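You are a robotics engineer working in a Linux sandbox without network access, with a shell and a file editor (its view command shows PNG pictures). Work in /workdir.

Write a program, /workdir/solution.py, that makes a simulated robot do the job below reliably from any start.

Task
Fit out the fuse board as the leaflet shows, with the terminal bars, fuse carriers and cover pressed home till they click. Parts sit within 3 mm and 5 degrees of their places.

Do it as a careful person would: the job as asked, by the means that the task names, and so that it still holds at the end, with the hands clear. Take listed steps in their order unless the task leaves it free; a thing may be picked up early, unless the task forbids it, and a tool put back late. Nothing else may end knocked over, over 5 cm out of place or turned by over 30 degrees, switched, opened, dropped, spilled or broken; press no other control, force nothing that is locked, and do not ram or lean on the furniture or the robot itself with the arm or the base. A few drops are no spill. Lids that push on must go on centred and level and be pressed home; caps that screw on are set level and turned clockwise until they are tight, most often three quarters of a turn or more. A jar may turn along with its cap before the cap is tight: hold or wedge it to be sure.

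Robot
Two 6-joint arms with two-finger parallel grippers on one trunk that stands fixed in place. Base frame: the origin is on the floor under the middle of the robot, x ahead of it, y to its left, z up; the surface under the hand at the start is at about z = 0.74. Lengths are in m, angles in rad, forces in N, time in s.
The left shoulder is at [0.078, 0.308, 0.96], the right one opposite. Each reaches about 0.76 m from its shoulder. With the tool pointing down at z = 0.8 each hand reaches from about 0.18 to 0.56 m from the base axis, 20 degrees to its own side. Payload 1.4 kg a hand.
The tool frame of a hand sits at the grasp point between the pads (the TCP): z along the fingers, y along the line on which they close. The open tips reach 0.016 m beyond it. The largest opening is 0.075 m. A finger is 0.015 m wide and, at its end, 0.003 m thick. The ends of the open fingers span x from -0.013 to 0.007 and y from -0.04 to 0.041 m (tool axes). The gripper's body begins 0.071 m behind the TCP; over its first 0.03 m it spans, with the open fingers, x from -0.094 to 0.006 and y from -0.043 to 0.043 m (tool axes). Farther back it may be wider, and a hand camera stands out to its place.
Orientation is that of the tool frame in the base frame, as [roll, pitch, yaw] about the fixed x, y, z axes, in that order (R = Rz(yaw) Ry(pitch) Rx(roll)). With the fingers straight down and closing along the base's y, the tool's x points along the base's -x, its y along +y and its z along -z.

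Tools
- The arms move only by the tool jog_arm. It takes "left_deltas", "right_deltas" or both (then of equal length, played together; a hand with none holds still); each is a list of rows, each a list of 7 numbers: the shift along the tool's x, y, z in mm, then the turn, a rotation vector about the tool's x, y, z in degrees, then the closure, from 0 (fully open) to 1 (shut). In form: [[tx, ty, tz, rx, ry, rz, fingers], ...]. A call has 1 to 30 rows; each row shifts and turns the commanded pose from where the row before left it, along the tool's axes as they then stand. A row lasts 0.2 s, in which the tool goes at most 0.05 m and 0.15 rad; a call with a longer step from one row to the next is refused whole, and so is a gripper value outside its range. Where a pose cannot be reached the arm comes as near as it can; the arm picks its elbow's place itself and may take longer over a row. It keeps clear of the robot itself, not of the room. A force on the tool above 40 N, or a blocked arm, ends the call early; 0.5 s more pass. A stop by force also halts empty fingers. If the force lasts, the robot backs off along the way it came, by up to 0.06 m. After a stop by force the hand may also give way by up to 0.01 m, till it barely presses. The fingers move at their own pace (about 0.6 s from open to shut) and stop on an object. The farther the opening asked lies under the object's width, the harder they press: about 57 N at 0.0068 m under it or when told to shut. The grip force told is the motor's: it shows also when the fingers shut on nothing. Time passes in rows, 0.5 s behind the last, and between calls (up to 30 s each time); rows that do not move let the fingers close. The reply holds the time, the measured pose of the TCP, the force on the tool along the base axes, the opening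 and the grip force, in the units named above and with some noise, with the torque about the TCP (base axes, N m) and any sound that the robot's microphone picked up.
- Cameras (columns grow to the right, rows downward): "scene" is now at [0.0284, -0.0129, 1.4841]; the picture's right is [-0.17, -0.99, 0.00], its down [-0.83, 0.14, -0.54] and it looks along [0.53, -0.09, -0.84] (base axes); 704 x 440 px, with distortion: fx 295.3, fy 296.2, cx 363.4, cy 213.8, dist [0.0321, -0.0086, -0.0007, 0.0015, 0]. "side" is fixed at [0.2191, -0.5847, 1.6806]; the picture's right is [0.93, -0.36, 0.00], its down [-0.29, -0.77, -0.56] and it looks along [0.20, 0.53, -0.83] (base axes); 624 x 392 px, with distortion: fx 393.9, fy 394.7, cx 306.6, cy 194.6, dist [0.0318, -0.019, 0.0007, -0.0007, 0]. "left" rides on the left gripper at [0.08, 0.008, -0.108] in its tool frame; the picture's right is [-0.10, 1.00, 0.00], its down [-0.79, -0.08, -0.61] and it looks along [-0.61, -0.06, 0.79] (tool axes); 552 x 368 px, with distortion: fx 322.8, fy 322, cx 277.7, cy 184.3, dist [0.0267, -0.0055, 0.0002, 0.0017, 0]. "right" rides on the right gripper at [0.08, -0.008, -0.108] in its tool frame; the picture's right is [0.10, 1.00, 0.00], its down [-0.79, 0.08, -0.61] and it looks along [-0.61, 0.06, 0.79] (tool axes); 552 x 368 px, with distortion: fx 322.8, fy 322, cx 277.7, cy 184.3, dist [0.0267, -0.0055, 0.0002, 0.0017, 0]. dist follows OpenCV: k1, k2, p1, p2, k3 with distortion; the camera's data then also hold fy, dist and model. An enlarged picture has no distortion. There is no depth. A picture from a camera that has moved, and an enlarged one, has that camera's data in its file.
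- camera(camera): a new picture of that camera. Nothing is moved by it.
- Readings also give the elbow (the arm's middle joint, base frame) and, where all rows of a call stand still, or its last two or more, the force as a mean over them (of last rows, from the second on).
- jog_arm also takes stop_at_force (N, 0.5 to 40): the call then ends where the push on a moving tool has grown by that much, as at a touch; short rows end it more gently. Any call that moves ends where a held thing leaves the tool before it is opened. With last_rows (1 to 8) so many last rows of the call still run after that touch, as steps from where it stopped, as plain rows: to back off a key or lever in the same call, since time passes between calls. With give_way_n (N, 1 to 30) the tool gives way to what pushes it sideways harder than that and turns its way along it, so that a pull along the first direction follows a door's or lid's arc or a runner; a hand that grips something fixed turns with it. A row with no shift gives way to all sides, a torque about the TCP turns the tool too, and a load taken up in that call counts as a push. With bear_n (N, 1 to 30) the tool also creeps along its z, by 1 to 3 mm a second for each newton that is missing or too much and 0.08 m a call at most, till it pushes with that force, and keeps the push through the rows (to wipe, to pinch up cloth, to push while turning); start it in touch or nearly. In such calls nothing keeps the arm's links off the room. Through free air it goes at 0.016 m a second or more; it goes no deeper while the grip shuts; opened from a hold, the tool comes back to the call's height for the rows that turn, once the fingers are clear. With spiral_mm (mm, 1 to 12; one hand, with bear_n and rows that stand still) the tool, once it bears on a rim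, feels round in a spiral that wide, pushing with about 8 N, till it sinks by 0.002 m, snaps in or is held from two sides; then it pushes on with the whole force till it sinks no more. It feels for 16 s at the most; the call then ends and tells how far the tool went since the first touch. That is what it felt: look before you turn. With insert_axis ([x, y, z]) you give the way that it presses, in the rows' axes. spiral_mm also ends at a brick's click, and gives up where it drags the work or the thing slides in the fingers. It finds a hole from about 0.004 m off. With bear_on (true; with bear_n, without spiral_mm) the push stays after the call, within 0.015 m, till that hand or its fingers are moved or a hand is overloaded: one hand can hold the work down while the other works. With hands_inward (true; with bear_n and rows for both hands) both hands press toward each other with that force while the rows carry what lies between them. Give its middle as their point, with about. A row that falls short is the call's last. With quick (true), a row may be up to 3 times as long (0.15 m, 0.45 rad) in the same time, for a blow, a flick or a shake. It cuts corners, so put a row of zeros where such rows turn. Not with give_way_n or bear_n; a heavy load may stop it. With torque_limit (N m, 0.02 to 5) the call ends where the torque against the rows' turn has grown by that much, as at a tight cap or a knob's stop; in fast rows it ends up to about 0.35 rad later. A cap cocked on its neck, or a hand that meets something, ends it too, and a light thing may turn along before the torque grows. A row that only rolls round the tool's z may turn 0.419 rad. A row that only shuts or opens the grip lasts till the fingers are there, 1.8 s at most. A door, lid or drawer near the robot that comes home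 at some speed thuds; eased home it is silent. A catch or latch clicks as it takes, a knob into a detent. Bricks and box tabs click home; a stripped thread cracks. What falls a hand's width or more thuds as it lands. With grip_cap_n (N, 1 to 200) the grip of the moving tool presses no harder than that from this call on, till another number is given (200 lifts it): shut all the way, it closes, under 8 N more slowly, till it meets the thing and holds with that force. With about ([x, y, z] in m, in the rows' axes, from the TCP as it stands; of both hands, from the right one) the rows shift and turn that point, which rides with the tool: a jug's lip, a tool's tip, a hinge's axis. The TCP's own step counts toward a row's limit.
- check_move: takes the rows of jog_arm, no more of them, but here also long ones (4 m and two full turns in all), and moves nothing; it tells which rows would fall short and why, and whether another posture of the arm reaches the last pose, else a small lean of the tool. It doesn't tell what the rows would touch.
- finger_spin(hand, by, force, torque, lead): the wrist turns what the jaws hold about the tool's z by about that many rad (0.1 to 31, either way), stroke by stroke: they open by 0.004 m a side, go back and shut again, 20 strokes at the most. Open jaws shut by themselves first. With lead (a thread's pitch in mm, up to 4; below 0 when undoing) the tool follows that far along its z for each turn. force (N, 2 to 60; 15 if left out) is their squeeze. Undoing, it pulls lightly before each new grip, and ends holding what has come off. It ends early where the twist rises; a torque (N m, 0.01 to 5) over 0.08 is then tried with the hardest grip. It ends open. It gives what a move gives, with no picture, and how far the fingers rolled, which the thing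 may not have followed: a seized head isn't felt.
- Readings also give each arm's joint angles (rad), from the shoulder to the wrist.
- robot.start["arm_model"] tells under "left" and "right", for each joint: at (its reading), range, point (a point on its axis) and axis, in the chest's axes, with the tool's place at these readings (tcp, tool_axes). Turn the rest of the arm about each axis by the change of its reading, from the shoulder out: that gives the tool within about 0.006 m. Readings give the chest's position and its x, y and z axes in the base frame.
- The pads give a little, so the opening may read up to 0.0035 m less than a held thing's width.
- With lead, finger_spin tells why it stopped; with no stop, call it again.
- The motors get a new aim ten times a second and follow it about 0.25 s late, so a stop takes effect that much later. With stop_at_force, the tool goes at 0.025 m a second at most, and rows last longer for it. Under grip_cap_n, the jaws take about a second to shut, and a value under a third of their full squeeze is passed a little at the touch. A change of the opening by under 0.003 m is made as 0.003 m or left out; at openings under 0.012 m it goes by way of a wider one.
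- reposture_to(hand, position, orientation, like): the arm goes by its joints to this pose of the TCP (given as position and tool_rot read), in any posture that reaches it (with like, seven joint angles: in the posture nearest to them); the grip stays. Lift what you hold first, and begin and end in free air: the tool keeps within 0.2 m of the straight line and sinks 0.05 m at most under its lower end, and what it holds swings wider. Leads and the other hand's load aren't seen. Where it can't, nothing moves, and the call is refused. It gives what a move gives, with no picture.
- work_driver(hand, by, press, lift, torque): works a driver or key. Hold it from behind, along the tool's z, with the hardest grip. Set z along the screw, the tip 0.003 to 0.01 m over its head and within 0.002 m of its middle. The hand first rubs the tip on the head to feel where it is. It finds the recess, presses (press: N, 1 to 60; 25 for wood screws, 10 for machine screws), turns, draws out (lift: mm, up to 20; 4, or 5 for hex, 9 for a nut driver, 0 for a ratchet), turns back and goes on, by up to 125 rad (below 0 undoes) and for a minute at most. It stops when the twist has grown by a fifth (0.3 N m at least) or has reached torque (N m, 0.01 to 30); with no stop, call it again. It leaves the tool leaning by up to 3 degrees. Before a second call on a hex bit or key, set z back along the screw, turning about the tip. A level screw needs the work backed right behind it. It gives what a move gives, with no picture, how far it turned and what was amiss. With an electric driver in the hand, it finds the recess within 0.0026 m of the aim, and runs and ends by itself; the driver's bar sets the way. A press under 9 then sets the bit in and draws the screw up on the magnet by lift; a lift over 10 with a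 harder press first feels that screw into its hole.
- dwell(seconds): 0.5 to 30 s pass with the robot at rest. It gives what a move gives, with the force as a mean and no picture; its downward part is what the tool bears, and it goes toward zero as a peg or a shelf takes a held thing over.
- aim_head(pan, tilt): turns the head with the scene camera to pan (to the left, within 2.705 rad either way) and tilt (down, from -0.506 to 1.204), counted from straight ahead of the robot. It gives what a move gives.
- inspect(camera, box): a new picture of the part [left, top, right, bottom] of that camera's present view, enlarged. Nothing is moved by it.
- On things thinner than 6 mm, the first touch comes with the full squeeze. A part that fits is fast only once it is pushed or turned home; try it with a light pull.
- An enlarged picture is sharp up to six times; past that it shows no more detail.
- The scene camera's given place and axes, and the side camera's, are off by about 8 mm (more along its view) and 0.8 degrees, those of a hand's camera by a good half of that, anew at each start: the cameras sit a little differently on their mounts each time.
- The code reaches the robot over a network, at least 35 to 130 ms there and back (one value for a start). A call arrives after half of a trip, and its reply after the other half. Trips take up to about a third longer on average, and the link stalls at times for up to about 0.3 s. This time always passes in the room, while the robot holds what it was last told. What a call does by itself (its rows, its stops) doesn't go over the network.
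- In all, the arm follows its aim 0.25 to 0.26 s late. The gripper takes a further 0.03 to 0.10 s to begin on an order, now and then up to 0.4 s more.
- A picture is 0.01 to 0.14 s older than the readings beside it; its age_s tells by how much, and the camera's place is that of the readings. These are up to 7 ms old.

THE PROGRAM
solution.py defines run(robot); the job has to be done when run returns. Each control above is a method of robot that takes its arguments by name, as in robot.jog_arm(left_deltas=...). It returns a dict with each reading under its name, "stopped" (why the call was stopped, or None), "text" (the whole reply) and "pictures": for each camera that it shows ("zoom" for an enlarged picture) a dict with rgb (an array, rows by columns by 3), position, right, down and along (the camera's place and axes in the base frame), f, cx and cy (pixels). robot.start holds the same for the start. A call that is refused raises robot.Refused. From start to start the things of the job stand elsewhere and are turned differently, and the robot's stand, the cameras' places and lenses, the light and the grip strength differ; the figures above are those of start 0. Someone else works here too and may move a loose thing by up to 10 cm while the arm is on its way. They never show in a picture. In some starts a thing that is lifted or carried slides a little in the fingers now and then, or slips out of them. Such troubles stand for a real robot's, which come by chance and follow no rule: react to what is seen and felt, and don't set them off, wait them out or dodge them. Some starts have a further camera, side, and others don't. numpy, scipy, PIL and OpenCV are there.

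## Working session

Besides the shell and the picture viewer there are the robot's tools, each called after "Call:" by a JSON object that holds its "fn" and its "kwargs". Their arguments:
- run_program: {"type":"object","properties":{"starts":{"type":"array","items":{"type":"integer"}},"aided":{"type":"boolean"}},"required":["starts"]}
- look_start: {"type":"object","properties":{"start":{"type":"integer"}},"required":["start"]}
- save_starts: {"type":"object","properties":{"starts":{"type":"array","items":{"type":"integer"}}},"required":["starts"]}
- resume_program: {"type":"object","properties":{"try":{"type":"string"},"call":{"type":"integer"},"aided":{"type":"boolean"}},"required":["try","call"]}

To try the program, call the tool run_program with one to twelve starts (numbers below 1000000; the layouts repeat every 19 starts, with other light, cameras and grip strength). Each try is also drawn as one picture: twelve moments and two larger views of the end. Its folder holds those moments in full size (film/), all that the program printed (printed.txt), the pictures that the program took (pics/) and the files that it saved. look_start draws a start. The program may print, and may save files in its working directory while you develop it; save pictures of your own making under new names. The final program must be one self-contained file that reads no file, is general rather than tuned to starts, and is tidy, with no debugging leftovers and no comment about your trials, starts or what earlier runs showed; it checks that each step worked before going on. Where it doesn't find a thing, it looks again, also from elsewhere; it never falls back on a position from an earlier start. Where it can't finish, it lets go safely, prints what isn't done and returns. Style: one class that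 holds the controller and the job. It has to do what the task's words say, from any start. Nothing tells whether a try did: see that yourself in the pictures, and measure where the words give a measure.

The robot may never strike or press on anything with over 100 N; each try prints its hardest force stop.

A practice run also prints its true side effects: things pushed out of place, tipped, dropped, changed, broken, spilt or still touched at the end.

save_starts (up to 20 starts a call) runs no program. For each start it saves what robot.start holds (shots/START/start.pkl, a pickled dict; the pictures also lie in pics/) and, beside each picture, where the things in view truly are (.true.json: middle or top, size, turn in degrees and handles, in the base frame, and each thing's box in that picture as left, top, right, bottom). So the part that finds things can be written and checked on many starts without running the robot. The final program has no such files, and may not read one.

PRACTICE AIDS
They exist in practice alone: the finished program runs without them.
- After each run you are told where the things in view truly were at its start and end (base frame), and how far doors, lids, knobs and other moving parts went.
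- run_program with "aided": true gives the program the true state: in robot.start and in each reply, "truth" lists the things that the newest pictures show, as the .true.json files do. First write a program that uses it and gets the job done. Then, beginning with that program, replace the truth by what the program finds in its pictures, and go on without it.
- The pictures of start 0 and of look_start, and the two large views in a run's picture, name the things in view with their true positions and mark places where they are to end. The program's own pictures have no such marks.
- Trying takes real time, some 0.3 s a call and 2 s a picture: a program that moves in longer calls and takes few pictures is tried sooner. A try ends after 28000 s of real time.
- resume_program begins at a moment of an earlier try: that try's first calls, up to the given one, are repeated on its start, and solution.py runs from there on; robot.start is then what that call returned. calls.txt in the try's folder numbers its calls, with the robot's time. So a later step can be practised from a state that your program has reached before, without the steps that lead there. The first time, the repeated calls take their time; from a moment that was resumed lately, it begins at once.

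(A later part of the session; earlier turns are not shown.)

View /workdir/tmp/a.png

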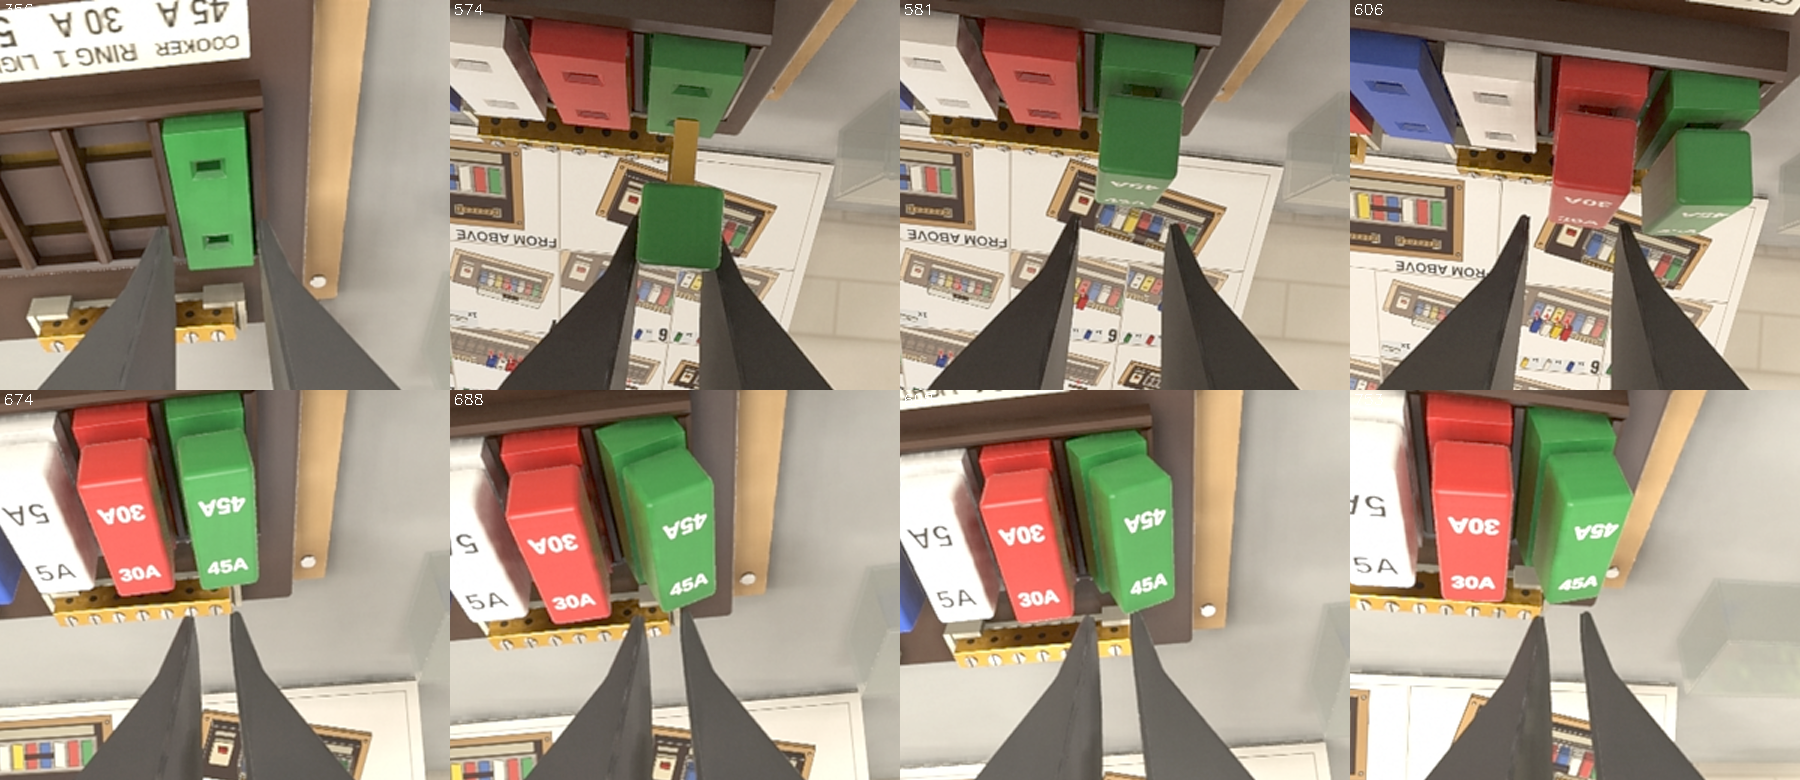

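```bash
cd /workdir; cat > tmp/carstat.py <<'EOF'
import glob,re,sys
kinds=[a for a in sys.argv[1:] if a.isalpha()] or ['carrier']
for f in sum((sorted(glob.glob(f'/workdir/runs/{p}*/notes.txt')) for p in sys.argv[1:] if not p.isalpha()),[]):
    out=None
    for l in list(open(f))+['0 0 == end']:
        w=l.split()
        if ' == ' in l:
            if out and len(out)>1: print(f.split('/')[-2][-3:],*out)
            out=[re.sub(r'\w+ (carrier|shield) of way |terminal |\.00| 0 0 .*','',' '.join(w[3:]))[:34]+':'] if any(k in w for k in kinds) else None
        elif out and len(w)>2:
            if w[2]=='bear':
                v=[np for np in re.findall(r'\[(.*?)\]',l)]; a=[float(x) for x in v[0].split()]; m=[float(x) for x in v[2].split()]
                out.append(w[3]+('~' if any(a) else '')+f'({m[2]:.0f}'+(f',y{m[1]:.0f}' if abs(m[1])>2.5 else '')+(f',x{m[0]:.0f}' if abs(m[0])>3.5 else '')+')'+'*'*('True' in l))
            if w[2]=='seated': v=re.findall(r'\[(.*?)\]',l)[0].split(); out.append(f'S q{w[4]} z{v[2]} p{v[3]} r{v[4]}')
            if w[2]=='TEXT' and 'stopped' in l: out.append('BLK' if 'blocked' in l else 'FRC')
            if w[2].lower()=='mishap' and out[-1]!='!'+' '.join(w[5:8]): out.append('!'+' '.join(w[5:8]))
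EOF
python3 tmp/carstat.py 031_start76 031_start78 carrier cover bar | cut -c1-210
```

```text
t76 bar 1 left -20: 4(6) 4(5) S q0.82 z1.8 p0.3 r0.5
t76 bar 2 right 35 -20 -20 30 87: 4(9) 4(8) 4(10) 4(6) 4(9) 4(10) 4(10) 4(8) 4(7) 4(9) 4(9) 4(8) !bar 2 is 2(1)
t76 bar 2 right -30 20 0 28 82.58: !bar is not
t76 bar 2 right -30 14 0 26 89.41: 4(3) S q0.90 z2.3 p0.5 r0.3
t76 push bar 1 left [0.0 -30.0 0.0] 17: 4(3) 10(4) 10~(4) 10~(3) 15(3)* S q0.98 z1.5 p0.1 r-3.6
t76 push bar 2 left [0.0 -45.0 0.0] 12: 4(2) 10(2)* S q0.89 z1.4 p-0.1 r-3.2
t76 1 right 52: 4(9) 11(4) S q0.90 z3.2 p-0.9 r0.9
t76 2 right 48: 4(10) 11(5) 11~(6,x4) BLK 11~(5,x4) S q0.93 z2.8 p-1.7 r0.0
t76 3 right 40: 4(8) 11(6) 11~(6) 11~(4,x-4) S q0.71 z1.7 p-4.0 r-0.7
t76 4 right 35: 4(11) 11(5) 11~(6) 11~(4) S q0.95 z4.5 p2.3 r1.1
t76 push 1 left [0.0 -15.0 0.0] 20.48: 4(5) 10(6) 10~(6,y-4) 10~(6) 15(3)* S q1.00 z1.1 p-0.3 r-0.9
t76 push 2 left [0.0 -30.0 0.0] 20.03: 4(6) 10(6) 10~(6,y-5) 10~(6) 15(5) 15~(4,y-6) 15~(3)* S q0.69 z0.6 p-0.4 r0.4
t76 push 3 left [0.0 -30.0 0.0] 19.55: 4(6) 10(6) 10~(6,y-5) 10~(5) 15(4)* S q0.00 z-0.2 p-0.4 r-0.5
t76 push 4 left [0.0 -30.0 0.0] 19.06: 4(5) 10(6) 10~(6,y-3) 10~(6) 15(3)* S q0.00 z-0.0 p-0.4 r-0.0
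t76 5 right 30: 4(11) 11(6) 11~(5) 11~(4) S q1.00 z3.8 p1.4 r0.4
t76 6 right 25: 4(6) 11(6) 11~(6) 11~(5) S q0.85 z3.9 p1.3 r-0.3
t76 7 right 20: 4(10) 11(7) 11~(7) 11~(6) 11~(6) 11~(6) 16(6) 16~(5) 16~(3) S q1.00 z1.0 p0.3 r-0.4
t76 8 right 20: 4(11) 11(7) 11~(8) 11~(6) 11~(7,y3) 11~(6) 16(8) 16~(8) 16~(7) 16~(7,y3) 16~(7) S q0.64 z2.9 p0.1 r-1.8
t76 push 5 right [0.0 -35.0 0.0] 18.02: 4(6) 10(6) 10~(6) 10~(6) 15(3)* S q1.00 z0.2 p-0.5 r-0.1
t76 push 6 right [0.0 -30.0 0.0] 18.52: 4(5) 10(6) 10~(6) 10~(6,y3) 15(3)* S q0.85 z0.0 p-2.1 r-0.1
t76 push 8 right [0.0 -20.0 0.0] 19.52: 4(5) 10(6) 10~(6) 10~(6,y3) 15(7) 15~(7) 15~(7,y4) 20(5)* S q0.84 z1.1 p-0.2 r0.3
t76 cover left 25: 4(2) S q0.94 z2.1 p1.1 r0.0
t76 push cover left [0.0 -30.0 0.0] 18: 4(2) 10(4) 10~(4) 10~(3) 15(4)* S q0.98 z-0.2 p-0.4 r0.4
t78 bar 1 left 25: 4(6) 4(4) S q0.93 z2.5 p-0.1 r-0.6
t78 bar 2 right 35 20 0 28 92.34: !arm cannot reach !bar 2 is 2(1)
t78 bar 2 right -20 -20 0 26 107.92: !arm cannot reach !bar 2 is 2(1)
t78 bar 2 right -30 20 -35 48 139.47: !bar cannot be
t78 bar 2 right 35 14 20 30 163.48: !arm cannot reach !bar 2 is 2(1)
t78 bar 2 right 35 20 0 28 198.48: !arm cannot reach !bar 2 is 2(1)
t78 bar 2 right 35 20 0 28 238.48: 4(11) 4(9) 4(10) !arm cannot reach !bar 2 is 2(4)
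t78 bar 2 right -30: 4(2) S q0.91 z2.2 p0.2 r1.6
t78 push bar 1 left [0.0 -30.0 0.0] 17: 4(3) 10(3)* S q0.96 z1.5 p-0.1 r-3.6
t78 push bar 2 left [0.0 -45.0 0.0] 13: 4(3) 10(3)* S q0.94 z1.4 p0.1 r-3.6
t78 1 right 52: 4(20,y3,x4) 4(20,y5,x5) 4(20,y5,x5) !arm cannot reach !carrier of way 2(3)
t78 1 right 52: 4(20,y4,x5) 4(8) 11(8) 11~(8) BLK 11~(5) 11~(7,x-5) 11~(6,y-3) BLK 16(4) S q1.00 z2.9 p-2.6 r-1.2
t78 2 right 48: 4(12) 11(7) 11~(7) BLK 11~(5) S q0.81 z2.2 p-1.8 r-1.0
t78 3 right 44: 4(8) 11(8) 11~(8) BLK 11~(6) 11~(7) 11~(7) BLK 16(1)* S q1.00 z-0.0 p0.5 r0.2
t78 4 right 40: 4(10) 11(7) 11~(7) BLK 11~(4) S q0.57 z0.7 p-0.7 r-0.7
t78 push 1 left [0.0 -15.0 0.0] 20.53: 4(6) 10(7) 10~(7,y-4) 10~(7) 15(8) 15~(8,y-4) 15~(8) 20(6)* S q1.00 z1.2 p-0.1 r-0.7
t78 push 2 left [0.0 -20.0 0.0] 20.07: 4(7) 10(7) 10~(7,y-5) 10~(7) 15(8) 15~(8,y-7) 15~(8) 20(5)* S q1.00 z1.1 p-0.5 r0.0
t78 push 4 left [0.0 -30.0 0.0] 19.12: 4(6) 10(6) 10~(6,y-3) 10~(6) 15(4)* S q0.86 z0.2 p-2.0 r0.2
t78 5 right 35: 4(8) 11(7) 11~(7) 11~(5) 11~(6) 11~(6,y-4) 16(3)* S q1.00 z0.9 p0.4 r1.2
t78 6 right 30: 4(7) 11(7) 11~(7) 11~(6) 11~(7) 11~(6,y-4) 16(4)* S q0.86 z0.6 p-0.2 r0.4
t78 7 right 25: 4(9) 11(8) 11~(8) 11~(7) 11~(7) 11~(7,y-3) 16(8) 16~(5)* S q1.00 z0.3 p-0.2 r-1.2
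t78 8 right 20: 4(5) 11(6) 11~(6) 11~(5) 11~(5,y3) 11~(5) 16(2)* S q0.97 z-0.4 p-2.6 r0.2
t78 cover left 25: 4(2) S q0.00 z-3.3 p-6.1 r1.3
t78 push cover left [0.0 -30.0 0.0] 18: 4(3) 10(4) 10~(4) 10~(4,y3) 15(5) 15~(5) 15~(5,y4) 20(5,x-4)* S q0.00 z-4.0 p-7.1 r1.2
```

```bash
cd /workdir; ls; wc -l src/*.py; cat src/a_head.py src/b_models.py
```

```text
build.py
devbase.py
exp.py
kin.py
main.py
n.sh
pics
resume.py
runs
shots
show.py
solution.py
src
start0
tmp
util.py
vis.py
visdev.py
   90 src/a_head.py
  128 src/b_models.py
  259 src/c_vision.py
  109 src/d_find.py
   56 src/dev.py
  186 src/e_arm.py
  660 src/f_job.py
 1488 total
"""Fits out the fuse board: terminal bars, shields, fuse carriers and cover, in the leaflet's order.

The head camera finds the board and the loose parts. The hand cameras then fit box models of
the board and the parts to their pictures, which guides each grip and each insertion and
teaches the program how far the soft arms are from their readings.
Lengths are in mm and poses are 4x4 matrices, in the base frame unless said otherwise.
"""
from contextlib import suppress
from functools import cache
from itertools import product
from types import SimpleNamespace as Record

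import cv2
import numpy as np
from scipy.optimize import least_squares
from scipy.spatial.transform import Rotation

TABLE_Z = 740.0


# ---------------------------------------------------------------- poses

def turn(vector):
    return cv2.Rodrigues(np.array(vector, float))[0]


def frame(position=(0, 0, 0), axes=None):
    pose = np.eye(4)
    pose[:3, 3] = position
    if axes is not None:
        pose[:3, :3] = axes
    return pose


def spin(x=0.0, y=0.0, z=0.0):
    """A pure turn by a rotation vector in degrees."""
    return frame(axes=turn(np.radians([x, y, z])))


def raised(pose, height):
    return frame((0, 0, height)) @ pose


def inverse(pose):
    return frame(-pose[:3, :3].T @ pose[:3, 3], pose[:3, :3].T)


def apply(pose, points):
    return np.asarray(points, float) @ pose[:3, :3].T + pose[:3, 3]


def step(twist):
    return frame(twist[:3], turn(twist[3:]))


def between(a, b):
    """The shift and the rotation vector that lead from pose a to pose b, in a's axes."""
    axes = a[:3, :3].T
    return np.r_[axes @ (b[:3, 3] - a[:3, 3]), Rotation.from_matrix(axes @ b[:3, :3]).as_rotvec()]


def spread(shift, degrees):
    """Covariance of a pose from its standard deviations."""
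    return np.diag(np.r_[np.broadcast_to(shift, 3), np.radians(np.broadcast_to(degrees, 3))] ** 2)


def carried(cov, pose):
    """The covariance of a frame with this pose, expressed in the frame that the pose is given in."""
    adjoint = np.kron(np.eye(2), pose[:3, :3])
    adjoint[:3, 3:] = np.cross(pose[:3, 3], pose[:3, :3].T).T
    return adjoint @ cov @ adjoint.T


def heading(pose):
    return np.degrees(np.arctan2(pose[1, 0], pose[0, 0]))


def levelled(pose, height=None):
    """A pose with the same heading but no tilt, at the same or a given height."""
    return frame((*pose[:2, 3], pose[2, 3] if height is None else height)) @ spin(z=heading(pose))


def both_ways(angles):
    return (0, *(sign * angle for angle in angles for sign in (-1, 1)))


def cheapest(plans):
    return min(filter(None, plans), key=lambda plan: plan.cost, default=None)


# ---------------------------------------------------------------- what the things look like

RGB = dict(table=(155, 160, 152), wood=(185, 145, 85), housing=(75, 58, 52), frame=(45, 30, 25),
           cream=(225, 220, 185), paper=(240, 238, 215), brass=(205, 160, 55), brown=(75, 45, 35),
           green=(40, 130, 50), red=(190, 35, 30), white=(235, 235, 225), blue=(40, 60, 170),
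           yellow=(225, 190, 30), clear=(125, 138, 132), steel=(170, 165, 160))
WAY_COLOURS = ("green", "red", "white", "blue", "red", "yellow", "white", "blue")

# The board's frame: x to the right, y away from the robot, z up from the table.
WAYS_X, WAYS_Y, WAY_PITCH, WAYS_TOP = -30.0, -12.6, 28.0, 45.9
CLIPS_X, CLIPS_Y, CLIPS_TOP = (-90.0, 30.0), 52.3, 45.5
HOUSING_TOP, POCKET_FLOOR = 35.5, 41.0

# A part's frame stands under the middle of its body, and the fingers close along its x.
# size: the body (the cover's handle), which begins at the height `base`; below: how far it
# reaches under its frame; weight: in N; tip: the fingertips' height in a grip; rolls, skews: by
# how much the closing fingers may have to tip and turn it; lean, tilts: the most that the hand
# may lean and how the part may be tilted while it is fitted; entry: the height over its seat at
# which it clears all rims; caught: the height under which it has surely entered; firm: that
# under which it may be let go; pushes: in N, while it is held; release: how far the fingers open
# beside it in its seat; press: the height and the opening at which the fingertips press it home.
KINDS = dict(
    bar=Record(size=(10.0, 80.0, 14.0), base=0.0, below=0.0, radius=0.3, weight=0.8,
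               tip=5.0, rolls=(8, 14, 20), skews=(20, 35, 50), lean=35, tilts=(4, 8, 12),
               entry=7.0, caught=5.3, firm=5.3, pushes=(), release=10, press=(14.5, 0)),
    shield=Record(size=(22.0, 52.0, 14.0), base=0.0, below=0.0, radius=0.0, weight=0.1,
                  tip=6.5, rolls=(), skews=(15, 30), lean=40, tilts=(),
                  entry=7.0, caught=5.3, firm=5.3, pushes=(), release=3, press=(14, 0)),
    carrier=Record(size=(20.0, 46.0, 20.0), base=0.0, below=18.0, radius=1.5, weight=0.2,
                   tip=6.0, rolls=(), skews=(), lean=52, tilts=(),
                   entry=18.0, caught=14.0, firm=8.5, pushes=(11, 16), release=6, press=(20, 9)),
    cover=Record(size=(60.5, 9.5, 16.5), base=45.0, below=0.0, radius=1.0, weight=0.6,
                 tip=48.0, rolls=(), skews=(), lean=30, tilts=(),
                 entry=41.5, caught=8.0, firm=6.5, pushes=(9, 15), release=6, press=(45, 75)))
COVER_SIZE = (237.0, 68.0, 45.0)
SCREWS_Y, BLADES_Y = range(-33, 34, 11), (-14, 14)
RACK_TOP = 26.0
LEAFLET_SLOPE = 58.3


def block(x, y, z, size, colour, radius=0.0, weight=1.0):
    """A box that stands on the point x, y, z; its weight tells how much its edges count in a fit."""
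    span = [(x - size[0] / 2, x + size[0] / 2), (y - size[1] / 2, y + size[1] / 2), (z, z + size[2])]
    return span, RGB[colour], radius, weight


def solid(blocks, grooves=()):
    """A model made of boxes; grooves are points on dark lines that run along its x."""
    span, colour, radius, weight = (np.array(column, float) for column in zip(*blocks))
    return Record(span=span, colour=colour, radius=radius, weight=weight, grooves=np.reshape(grooves, (-1, 3)))


def corners(model):
    return np.concatenate([model.span[:, (0, 1, 2), sides] for sides in product((0, 1), repeat=3)])


def part_model(kind, colour, racked=False):
    """A part's model, with the stretch of rack that it stands in if it is racked."""
    shape, grooves = KINDS[kind], []
    blocks = [block(0, 0, shape.base, shape.size, colour, shape.radius)]
    if kind == "bar":
        blocks += [block(0, y, shape.size[2], (5.3, 5.3, 1), "steel", weight=0) for y in SCREWS_Y]
        grooves = list(product((-1.5, 0, 1.5), SCREWS_Y, [shape.size[2] + 1.1]))
    if kind == "carrier":
        blocks += [block(0, y, -shape.below, (6, 2, shape.below), "brass") for y in BLADES_Y]
    if kind == "cover":
        blocks.append(block(0, 0, 0, COVER_SIZE, "clear", weight=0))
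    if racked:
        blocks += [block(0, 0, -RACK_TOP, (64, 53, RACK_TOP - 0.2), "wood", weight=0),
                   block(0, 0, -RACK_TOP, (64, 66, 8), "wood", weight=0),
                   *(block(0, y, -0.2, (64, 4.5, 0.1), "housing", weight=0) for y in BLADES_Y)]
    return solid(blocks, grooves)


def board_blocks():
    top = HOUSING_TOP
    blocks = [block(0, 0, 0, (360.7, 170.1, 11.3), "wood"),
              block(0, 0, 8, (318.6, 142.7, top - 8), "housing", 2),
              block(WAYS_X, -57.7, top, (224, 18.2, 0.1), "paper"),
              block(128, -54.7, top, (42.3, 10.2, 0.1), "paper"),
              block(128, -9.8, top - 3, (39.9, 60.1, 15.2), "cream", 2),
              block(128, -16, top + 12, (18, 12, 10), "red", 1, 0),
              block(WAYS_X, WAYS_Y, top, (229.2, 59.4, WAYS_TOP - top), "frame", weight=0.3)]
    for x in CLIPS_X:
        blocks.append(block(x, CLIPS_Y, top, (83.4, 11, 2.9), "cream"))
        for end in (-1, 1):
            blocks.append(block(x + end * 43.1, CLIPS_Y, top, (2.8, 19, CLIPS_TOP - top), "cream"))
            blocks += [block(x + end * 34.8, CLIPS_Y + side * 8.1, top, (13.8, 2.8, CLIPS_TOP - top), "cream")
                       for side in (-1, 1)]
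    return blocks


def leaflet_blocks():
    """The leaflet lying flat, from the middle of its lower edge, with its largest patches of print."""
    patches = ((100, 44, 146, 68), (-103, 49, 125, 50), (-154, 227, 80, 32), (-60, 122, 300, 36), (115, 207, 170, 42))
    return [block(0, 150.5, -3, (423, 301, 3), "paper"),
            *(block(x, y, 0, (width, height, 0.1), "housing" if n < 3 else "table", weight=float(n == 0))
              for n, (x, y, width, height) in enumerate(patches))]


def seats():
    """The parts' places on the board, in the leaflet's order and with the numbers of its steps."""
    def seat(number, name, kind, colour, position, yaw=0):
        return Record(step=number, name=name, kind=kind, colour=colour, pose=frame(position) @ spin(z=yaw),
                      filled=False, done=False)
    ways = [(n, colour, WAYS_X + WAY_PITCH * (n - 3.5)) for n, colour in enumerate(WAY_COLOURS)]
    return ([seat(2, f"terminal bar {n + 1}", "bar", "brass", (x, CLIPS_Y, HOUSING_TOP + 2.9), 90)
             for n, x in enumerate(CLIPS_X)]
            + [seat(3 + n // 4, f"{colour} shield of way {n + 1}", "shield", colour, (x, WAYS_Y, POCKET_FLOOR))
               for n, colour, x in ways]
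            + [seat(5 + n // 4, f"{colour} carrier of way {n + 1}", "carrier", colour, (x, WAYS_Y, POCKET_FLOOR + 14))
               for n, colour, x in ways]
            + [seat(7, "cover", "cover", "brown", (WAYS_X, WAYS_Y, HOUSING_TOP))])


def top_of(kind):
    return KINDS[kind].base + KINDS[kind].size[2]


# The hand in its tool frame. A finger is two convex pieces, with y counted from its pad.
FINGER = (np.array([(6, 0, 15.5), (6, 3, 15.5), (-6, 0, 15.5), (-6, 3, 15.5),
                    (6, 0, -12), (6, 8, -12), (-33, 0, -12)]),
          np.array([(6, 0, -12), (6, 8, -12), (-33, 0, -12),
                    (9, 25, -58), (9, 25, -75), (-80, -1, -60), (6, 0, -75)]))
APEX = np.array([6, 1.67, 15.5])
FULL_OPENING = 75.0
```

```bash
cd /workdir; sed -n 1,360p src/f_job.py
```

```text
# ---------------------------------------------------------------- the controller and the job

LEANS = (-35, -30, -25, -20, -10, 0, 10, 15, 20, 25, 30, 35, 40, 44, 48, 52, 56, 60, 64)
DOWN = 5.0    # a part that stands no higher over its seat than this is all the way in
FLEX = 0.45    # mm for each newton by which the arm bends without its readings showing it
AIMS = ((-0.6, 0), (-2.2, 0), (1.2, 0), (-0.6, 2), (-0.6, -2), (-4, 0), (3, 0),
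        (-2.5, 2), (-2.5, -2), (1.2, 2), (1.2, -2), (-0.6, 0))    # where to try when a part lands on a rim
NUDGES = ((0, 0), (5, 0), (-5, 0), (0, 2.5), (0, -2.5))    # sideways forces that free a part hanging on an edge
PUSHES, SWAYS = (10, 15, 20, 25, 30), (0, 0.15, -0.15)    # forces that press a part home, and their sideways shares
SHAKE = (0, 0.5, -0.5, 0.5, -0.5, 0)    # small rolls of the hand, which free the joints from their friction


class FuseBoardJob:
    """Steps that fail raise RuntimeError; the hand then lets go, looks again and tries anew."""

    def __init__(self, robot):
        self.robot = robot
        self.sizes = {name: picture["rgb"].shape[1::-1] for name, picture in robot.start["pictures"].items()}
        self.arms = [make_arm(name, robot.start) for name in ("left", "right")]
        self.seats, self.loose = seats(), []
        self.board = self.leaflet = self.head = self.whole = self.working = self.pressed = None
        self.take_readings(robot.start)
        for arm in self.arms:
            arm.aim = arm.read
            arm.eye = inverse(make_view(robot.start["pictures"][arm.name]).told) @ arm.read

    # ------------------------------------------------------------ moving

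    def take_readings(self, reply):
        if self.pressed is not None and any(sound in str(reply.get("heard")) for sound in ("snap", "click")):
            self.pressed.filled = self.pressed.done = True
        for arm in self.arms:
            axes = Rotation.from_euler("xyz", reply[f"{arm.name}_tool_rot"]).as_matrix()
            arm.read = frame(np.array(reply[f"{arm.name}_position"]) * 1000, axes)
            arm.joints = solve(arm, arm.read, np.array(reply[f"{arm.name}_joint angles"])[JOINTS])[0]
            arm.pose = true_pose(arm, arm.joints)
            arm.opening = reply[f"{arm.name}_opening"] * 1000
            arm.force = np.array(reply[f"{arm.name}_ft_force"])

    def send(self, arm, aims=(), pace=30.0, still=0, pushing=False):
        """Leads the command through poses, in rows rounded as the robot rounds them; False if a push is stopped."""
        rows = []
        for aim in aims:
            start, twist = arm.aim, between(arm.aim, aim)
            count = int(max(np.linalg.norm(twist[:3]) / pace, np.linalg.norm(twist[3:]) / 0.12)) + 1
            for n in range(1, count + 1):
                row = between(arm.aim, start @ step(twist * n / count))
                rows.append([*row[:3].round(1), *np.degrees(row[3:]).round(2), arm.closure])
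                arm.aim = arm.aim @ frame(rows[-1][:3]) @ spin(*rows[-1][3:6])
        rows = np.array(rows + [[0] * 6 + [arm.closure]] * still, float).tolist()
        for first in range(0, len(rows), 30):
            reply = self.robot.jog_arm(**{f"{arm.name}_deltas": rows[first:first + 30]})
            self.take_readings(reply)
            if reply["stopped"] or "out of reach" in reply["text"]:
                self.hold_still(arm, reply)
                if pushing and reply["stopped"]:
                    return False
                raise RuntimeError(f"the {arm.name} arm was stopped: {reply['stopped'] or 'out of reach'}")
        return True

    def hold_still(self, arm, reply):
        """A stop changes the command by an unknown amount; this sets it to the pose of the reply."""
        arm.aim = arm.read
        with suppress(self.robot.Refused):
            self.take_readings(self.robot.reposture_to(
                hand=arm.name, position=reply[f"{arm.name}_position"], orientation=reply[f"{arm.name}_tool_rot"],
                like=reply[f"{arm.name}_joint angles"]))

    def set_fingers(self, arm, opening):
        arm.closure = float(np.clip(1 - opening / FULL_OPENING, 0, 1))
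        for _ in range(3):
            with suppress(RuntimeError):
                return self.send(arm, still=3)
        raise RuntimeError(f"the {arm.name} fingers do not move")

    def reach(self, arm, target):
        joints, room = joints_for(arm, target)
        if room < 2:
            raise RuntimeError(f"the {arm.name} arm cannot reach {target[:3, 3].round()}")
        return joints

    def command(self, arm, target, force=0.0, point=None, aside=(0, 0)):
        """The command that holds the tool at a pose while a point of it pushes down, and perhaps aside."""
        joints = self.reach(arm, target)
        weight = 0 if arm.held is None else KINDS[arm.held.thing.kind].weight
        lead = give(arm, joints, (*aside, weight - force), (0, 0, 0) if point is None else point - target[:3, 3])
        return frame(arm.trim) @ forward(arm, np.clip(joints + lead, arm.low + 0.02, arm.high - 0.02))[0]

    def glide(self, arm, target, pace=10.0, shake=SHAKE):
        """Goes straight to a nearby pose; gives how far the tool stays off, along the base axes."""
        aim = self.command(arm, target)
        self.send(arm, [aim @ spin(z=roll) for roll in shake], pace)
        return (arm.pose - target)[:3, 3]

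    def settle(self, arm, target, within=1.0, pace=10.0, rounds=5):
        """Glides to a pose and trims the command until the tool is there."""
        for count in range(rounds):
            miss = self.glide(arm, target, pace)
            note('  settle', miss) #DEV
            if np.linalg.norm(miss[:2]) < within and abs(miss[2]) < 2 + within:
                break
            arm.trim = np.clip(arm.trim - (0.4 if count else 0.15) * miss, (-4, -4, -4), (4, 4, 12))
        return miss

    def rise(self, arm, height, pace=6.0):
        """Goes straight up, and a little towards the robot if the arm is at full stretch."""
        target = drawn_back(arm, raised(arm.pose, height), 7)
        for _ in range(3):
            if self.glide(arm, target, pace, SHAKE[-3:])[2] > -4:
                break

    def sweep(self, arm, *stations, pace=35.0):
        """A free move by the joints, through these joint angles."""
        path = [solve(arm, arm.aim, arm.joints)[0]]
        for joints in stations:
            path += list(np.linspace(path[-1], joints, int(np.abs(joints - path[-1]).max() / 0.11) + 2)[1:])
        arm.trim = np.zeros(3)
        self.send(arm, [forward(arm, joints)[0] for joints in path[1:]], pace)

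    def obstacles(self, without=None):
        things = [(thing.model, thing.pose) for thing in self.loose if thing is not without]
        return [(self.board_model(), self.board), self.leaflet, *things]

    def travel(self, arm, target):
        """Goes to a pose over everything in between, and not along the leaflet at the back."""
        points = hand_points(FULL_OPENING * (1 - arm.closure) if arm.held is None else arm.opening)
        if arm.held is not None:
            points = np.r_[points, apply(arm.held.pose, surface_points(arm.held.model))]
        start, obstacles = arm.pose, self.obstacles()
        drawn = [frame((min(0, 600 - pose[0, 3]), 0, 0)) @ pose for pose in (start, target)]
        way = [start, *drawn, target] if np.linalg.norm((start - target)[:2, 3]) > 60 else [start, target]
        level = min(max(start[2, 3], target[2, 3]), min(start[2, 3], target[2, 3]) + 60)
        floor = TABLE_Z + (62 if len(way) > 2 else 15)
        for lift in (0, 12, 25, 40, 55, 70, 90, 115):
            stations = [joints_for(arm, drawn_back(arm, raised(pose, max(0, level + lift - pose[2, 3])), 11))[0]
                        for pose in way]
            swept = np.concatenate([apply(true_pose(arm, joints), points)
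                                    for a, b in zip(stations, stations[1:])
                                    for joints in np.linspace(a, b, int(np.abs(a - b).max() / 0.04) + 2)])
            if swept[:, 2].min() > floor and clearance(swept, obstacles) > 12:
                break
        pace = 35 if arm.held is None else 25
        if level + lift > start[2, 3] + 10:
            self.sweep(arm, stations[0], pace=pace)
        self.sweep(arm, *stations[1:], pace=pace)
        if np.linalg.norm((true_pose(arm, stations[-1]) - target)[:3, 3]) > 2:
            self.sweep(arm, self.reach(arm, target), pace=15)

    def park(self, arm):
        """Takes the hand out of the head camera's view and out of the other hand's way."""
        target = pointing((170, arm.side * 540, 950), arm.side * 45)
        if self.board is None:
            self.sweep(arm, self.reach(arm, target))
        elif np.linalg.norm((arm.pose - target)[:3, 3]) > 60:
            self.travel(arm, target)

    def approach(self, arm, target, opening):
        """Parks the other hand and brings this one, empty, to a pose."""
        self.park(self.arms[arm is self.arms[0]])
        self.working, arm.closure = arm, float(1 - opening / FULL_OPENING)
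        self.travel(arm, target)

    def bear(self, arm, target, force, point=None, aside=(0, 0)):
        """Pushes a point down with a force; gives how far the tool is off the target."""
        aim = self.command(arm, target, force, point, aside)
        kept_up = self.send(arm, [aim @ spin(z=roll) for roll in SHAKE[-3:]], pace=10, pushing=True)
        miss = (arm.pose - target)[:3, 3] + (0, 0, FLEX * force * kept_up)
        note('bear', force, np.array(aside, float), arm.force, miss, between(target, arm.pose)[3:] * 57.3, self.pressed and self.pressed.done) #DEV
        return miss

    def strength(self, arm, target, point):
        """The hardest push that the arm can keep up in this pose."""
        return MOST_GIVE / np.abs(give(arm, joints_for(arm, target)[0], (0, 0, -1), point - target[:3, 3])).max()

    # ------------------------------------------------------------ seeing

    def picture(self, camera, box=None):
        box = (0, 0, *self.sizes[camera]) if box is None else box
        return make_view(self.robot.inspect(camera=camera, box=[int(side) for side in box])["pictures"]["zoom"])

    def zoom_on(self, camera, x, y):
        """An enlarged picture of the head camera that holds this stretch of the table."""
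        pixels = project(self.whole, apply(inverse(camera), list(product(x, y, (TABLE_Z, TABLE_Z + 50)))))
        return self.picture("scene", [*np.maximum(pixels.min(0), 0), *np.minimum(pixels.max(0), self.sizes["scene"])])

    def board_model(self):
        blocks = board_blocks()
        for seat in self.seats:
            if seat.filled:
                shape = KINDS[seat.kind]
                size = np.abs(seat.pose[:3, :3] @ shape.size)
                blocks.append(block(*apply(seat.pose, (0, 0, shape.base)), size, seat.colour, shape.radius, 0.4))
        return solid(blocks)

    def find_the_board(self):
        """Finds the board, from it the head camera's true pose, and the leaflet behind it."""
        for pan, tilt in ((0.0, 0.95), (0.15, 0.9), (-0.15, 1.0)):
            self.take_readings(self.robot.aim_head(pan=pan, tilt=tilt))
            self.whole = self.picture("scene")
            rough = find_board(self.whole)
            if rough is None:
                continue
            x, y = rough[:2, 3]
            view = self.zoom_on(self.whole.told, (x - 110, x + 110), (y - 215, y + 215))
            fit = locate(view, self.board_model(), inverse(view.told) @ rough, spread(8, 1.5))
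            if fit.quality > 0.5:
                board = levelled(view.told @ fit.pose, TABLE_Z)
                self.head = board @ inverse(fit.pose)
                self.leaflet = find_leaflet(self.whole, self.head, board)
                if self.leaflet is not None:
                    self.board = board
                    return
        raise RuntimeError("the board and its leaflet are not to be seen")

    def survey(self):
        """Finds the parts that are not yet on the board."""
        for arm in self.arms:
            self.park(arm)
        views = [self.zoom_on(self.head, (290, 810), (y - 240, y + 240)) for y in (-380, 0, 380)]
        wanted = [(seat.kind, seat.colour) for seat in self.seats if not seat.filled]
        self.loose = find_parts(table_map(views, self.head), wanted)
        note('survey', len(self.loose), 'of', len(wanted)) #DEV

    def calibrate_camera(self, arm):
        """Finds where the hand's camera truly sits from the fingertips, which stay dark on any background."""
        def misfit(twist):
            return np.r_[(project(view, apply(arm.eye @ step(twist), tips)) - found).ravel(),
                         twist[:3] * 0.05, twist[3:] * 40]
        self.set_fingers(arm, FULL_OPENING)
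        tips, pictures = (APEX + (0, arm.opening / 2, 0)) * [(1, -1, 1), (1, 1, 1)], []
        for x, y, lean in ((300, 350, -10), (280, 280, -15), (260, 380, -20), (330, 420, -5), (250, 310, -10)):
            self.sweep(arm, self.reach(arm, pointing((x, arm.side * y, 930), 0, lean)))
            view = self.picture(arm.name)
            pictures.append(view.rgb)
            view.rgb = np.max(pictures, 0)
            found = [find_apex(view, pixel) for pixel in project(view, apply(arm.eye, tips))]
            if len(pictures) >= 3 and all(pixel is not None for pixel in found):
                result = least_squares(misfit, np.zeros(6))
                note('eye', result.x * DEG, result.cost) #DEV
                if result.cost < 1.0:
                    arm.eye = arm.eye @ step(result.x)
                    return
        raise RuntimeError(f"the {arm.name} fingertips are not to be seen")

    def calibrate_arm(self, arm):
        """Looks at the board from several postures to learn the arm's errors."""
        self.park(self.arms[arm is self.arms[0]])
        good = 0
        for x, y, z, yaw, lean in ((80, -60, 160, 0, 15), (30, -30, 125, 0, 35), (110, -40, 120, 75, -20),
                                   (100, -70, 140, -25, 10), (60, -50, 170, 20, 25), (20, -80, 150, 0, 20)):
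            target = pointing(apply(self.board, (-arm.side * x, y, z)), arm.side * yaw, lean)
            self.sweep(arm, self.reach(arm, drawn_back(arm, target, 14)))
            good += self.sight_board(arm, self.look(arm), tries=1200 if good else 3000) is not None
            if good == 3:
                return
        raise RuntimeError(f"the {arm.name} camera does not make out the board")

    def look(self, arm):
        view = self.picture(arm.name)
        hide_hand(view, arm.eye, arm.opening)
        return view

    def sight_board(self, arm, view, covered=(), tries=800):
        """Learns from the board where the arm is; gives the board's pose in the camera's frame, or None."""
        view = Record(**{**vars(view), "free": view.free.copy()})
        if len(covered):
            hide(view, covered, 6)
        doubt, tool = tool_doubt(arm), inverse(self.board) @ arm.pose
        fit = locate(view, self.board_model(), arm.eye @ inverse(tool), carried(doubt, tool), tries=tries)
        seen = self.board @ inverse(fit.pose) @ arm.eye
        cov, surprise = carried(fit.cov, inverse(seen) @ self.board), between(arm.pose, seen)
        note('board', fit.match, fit.quality, surprise * DEG, np.sqrt(np.diag(cov)) * DEG) #DEV
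        if fit.match < 0.5 or fit.quality < 0.45 or surprise @ np.linalg.solve(doubt + cov, surprise) > 50:
            return None
        learn(arm, seen, cov)
        arm.pose = true_pose(arm, arm.joints)
        return fit.pose

    def sight_loose(self, arm, thing, closely=None):
        """A loose part's pose as this arm has to reckon with it here; closely: its pose in the last sighting."""
        view, camera = self.look(arm), arm.eye @ inverse(arm.pose)
        others = [(model, camera @ place) for model, place in self.obstacles(thing)
                  if np.linalg.norm((place - thing.pose)[:2, 3]) < 90 + 0.9 * model.span.max()]
        doubt = carried(tool_doubt(arm), inverse(thing.pose) @ arm.pose) + spread((3, 3, 1), (0.3, 0.3, 5))
        guesses = [] if closely is None else [(closely, spread(1.5, (0.4, 0.4, 2)))]
        for pose, cov in (*guesses, (thing.pose, doubt)):
            fit = locate(view, thing.model, camera @ pose, cov, others, tries=600)
            note('loose', fit.match, fit.quality, between(camera @ pose, fit.pose) * DEG) #DEV
            if fit.match > 0.5 and fit.quality > 0.45:
                pose = levelled(inverse(camera) @ fit.pose)
                thing.pose = levelled(pose, thing.pose[2, 3])
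                return pose
        raise RuntimeError(f"the {thing.colour} {thing.kind} is not where it was")

    def sight_held(self, arm, view):
        """Measures anew how the part lies in the hand, where it may have slid; tells whether it was made out."""
        held, fits = arm.held, []
        others = [(self.board_model(), arm.eye @ inverse(arm.pose) @ self.board)]
        for cov in (held.doubt, held.doubt + spread((0.3, 5, 4), (9, 1, 1))):
            fits.append(locate(view, held.model, arm.eye @ held.gripped, cov, others, tries=500))
            fit = fits[-1] #DEV
            note('held', fit.match, fit.quality, between(arm.eye @ held.gripped, fit.pose) * DEG) #DEV
            if fits[-1].quality > 0.75:
                break
        slid = fits[-1].quality > fits[0].quality + 0.2 and fits[-1].match > fits[0].match
        fit = fits[-1] if slid else fits[0]
        if fit.quality > 0.4:
            held.pose = inverse(arm.eye) @ fit.pose
            held.gripped = held.pose if slid else held.gripped
        return fit.quality > 0.4

    def lies_flat(self, arm, seat):
        """Tells whether a part that has been let go is seen to lie flat in its seat."""
        view, model = self.look(arm), part_model(seat.kind, seat.colour)
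        place = arm.eye @ inverse(arm.pose) @ self.board @ seat.pose
        board = self.sight_board(arm, view, apply(raised(place, 2), corners(model)[::len(model.span)]))
        board = place @ inverse(seat.pose) if board is None else board
        fit = locate(view, model, board @ raised(seat.pose, 1), spread((0.8, 1, 2.5), (4, 3, 1)),
                     [(self.board_model(), board)], tries=500)
        off = between(board @ seat.pose, fit.pose)
        note('seated', fit.match, fit.quality, off * DEG) #DEV
        return fit.quality > 0.4 and np.linalg.norm(off[:3]) < 2.5 and np.linalg.norm(off[3:]) < np.radians(4)

    # ------------------------------------------------------------ planning

    def strain(self, arm, tool, opening, obstacles, least_room=9):
        """A cost for a tool pose, from the room that joints and hand have and from mishaps at like poses."""
        points = apply(tool, hand_points(opening))
        if points[:, 2].min() < TABLE_Z - 3.5 or np.linalg.norm(apply(tool, WRIST) - arm.points[0]) > WRIST_REACH:
            return np.inf
        room = joints_for(arm, raised(tool, 10))[1]
        gap = clearance(points, obstacles) if room > least_room else 0
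        shunned = sum(15 + 25 * (np.linalg.norm(between(pose, tool)[3:]) < 0.15)
                      for pose in arm.failures if np.linalg.norm((pose - tool)[:3, 3]) < 30)
        return np.inf if gap < 0.5 else 2 * max(0, 22 - room) + 8 * max(0, 3 - gap) + shunned

    def hands(self, most_lean=90):
        return [(number, lean) for number in (0, 1) for lean in LEANS if abs(lean) <= most_lean]

    def ways_to_take(self, thing, pose, hands, slanted=True):
        """The best grip on a thing at this pose, for each (arm's number, lean) that has one."""
        shape, around, ways = KINDS[thing.kind], self.obstacles(thing), {}
        skews = [skew for skew in both_ways(shape.skews * slanted)
                 if not skew or clearance(apply(pose @ spin(z=skew), surface_points(thing.model)), around) > 4]
        for hand, roll, skew, flip, slack in product(hands, both_ways(shape.rolls * slanted), skews, (0, 180), (14, 8)):
            cost, best = 1.5 * abs(roll) + 0.7 * abs(skew) + 14 - slack, ways.get(hand, Record(cost=np.inf))
            if cost < best.cost:
                grip = grasp(thing.kind, hand[1], flip, roll, skew)
                opening = opening_for(thing.kind, hand[1], roll, skew, slack)
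                cost += self.strain(self.arms[hand[0]], pose @ grip, opening, around)
                if cost < best.cost:
                    ways[hand] = Record(cost=cost, grip=grip, opening=opening, roll=roll, skew=skew)
        return ways

    def ways_to_set(self, thing, goal, hands, tilts=()):
        """The best turn of a held thing at its goal, for each (arm's number, lean) that has one."""
        width, around, ways = KINDS[thing.kind].size[0], self.obstacles(thing), {}
        for (number, lean), flip, tilt in product(hands, (0, 180), both_ways(tilts)):
            turned = spin(z=flip) @ frame((0, 0, 0.09 * abs(tilt))) @ spin(y=tilt)
            tool = raised(goal @ turned @ grasp(thing.kind, lean), 3)
```

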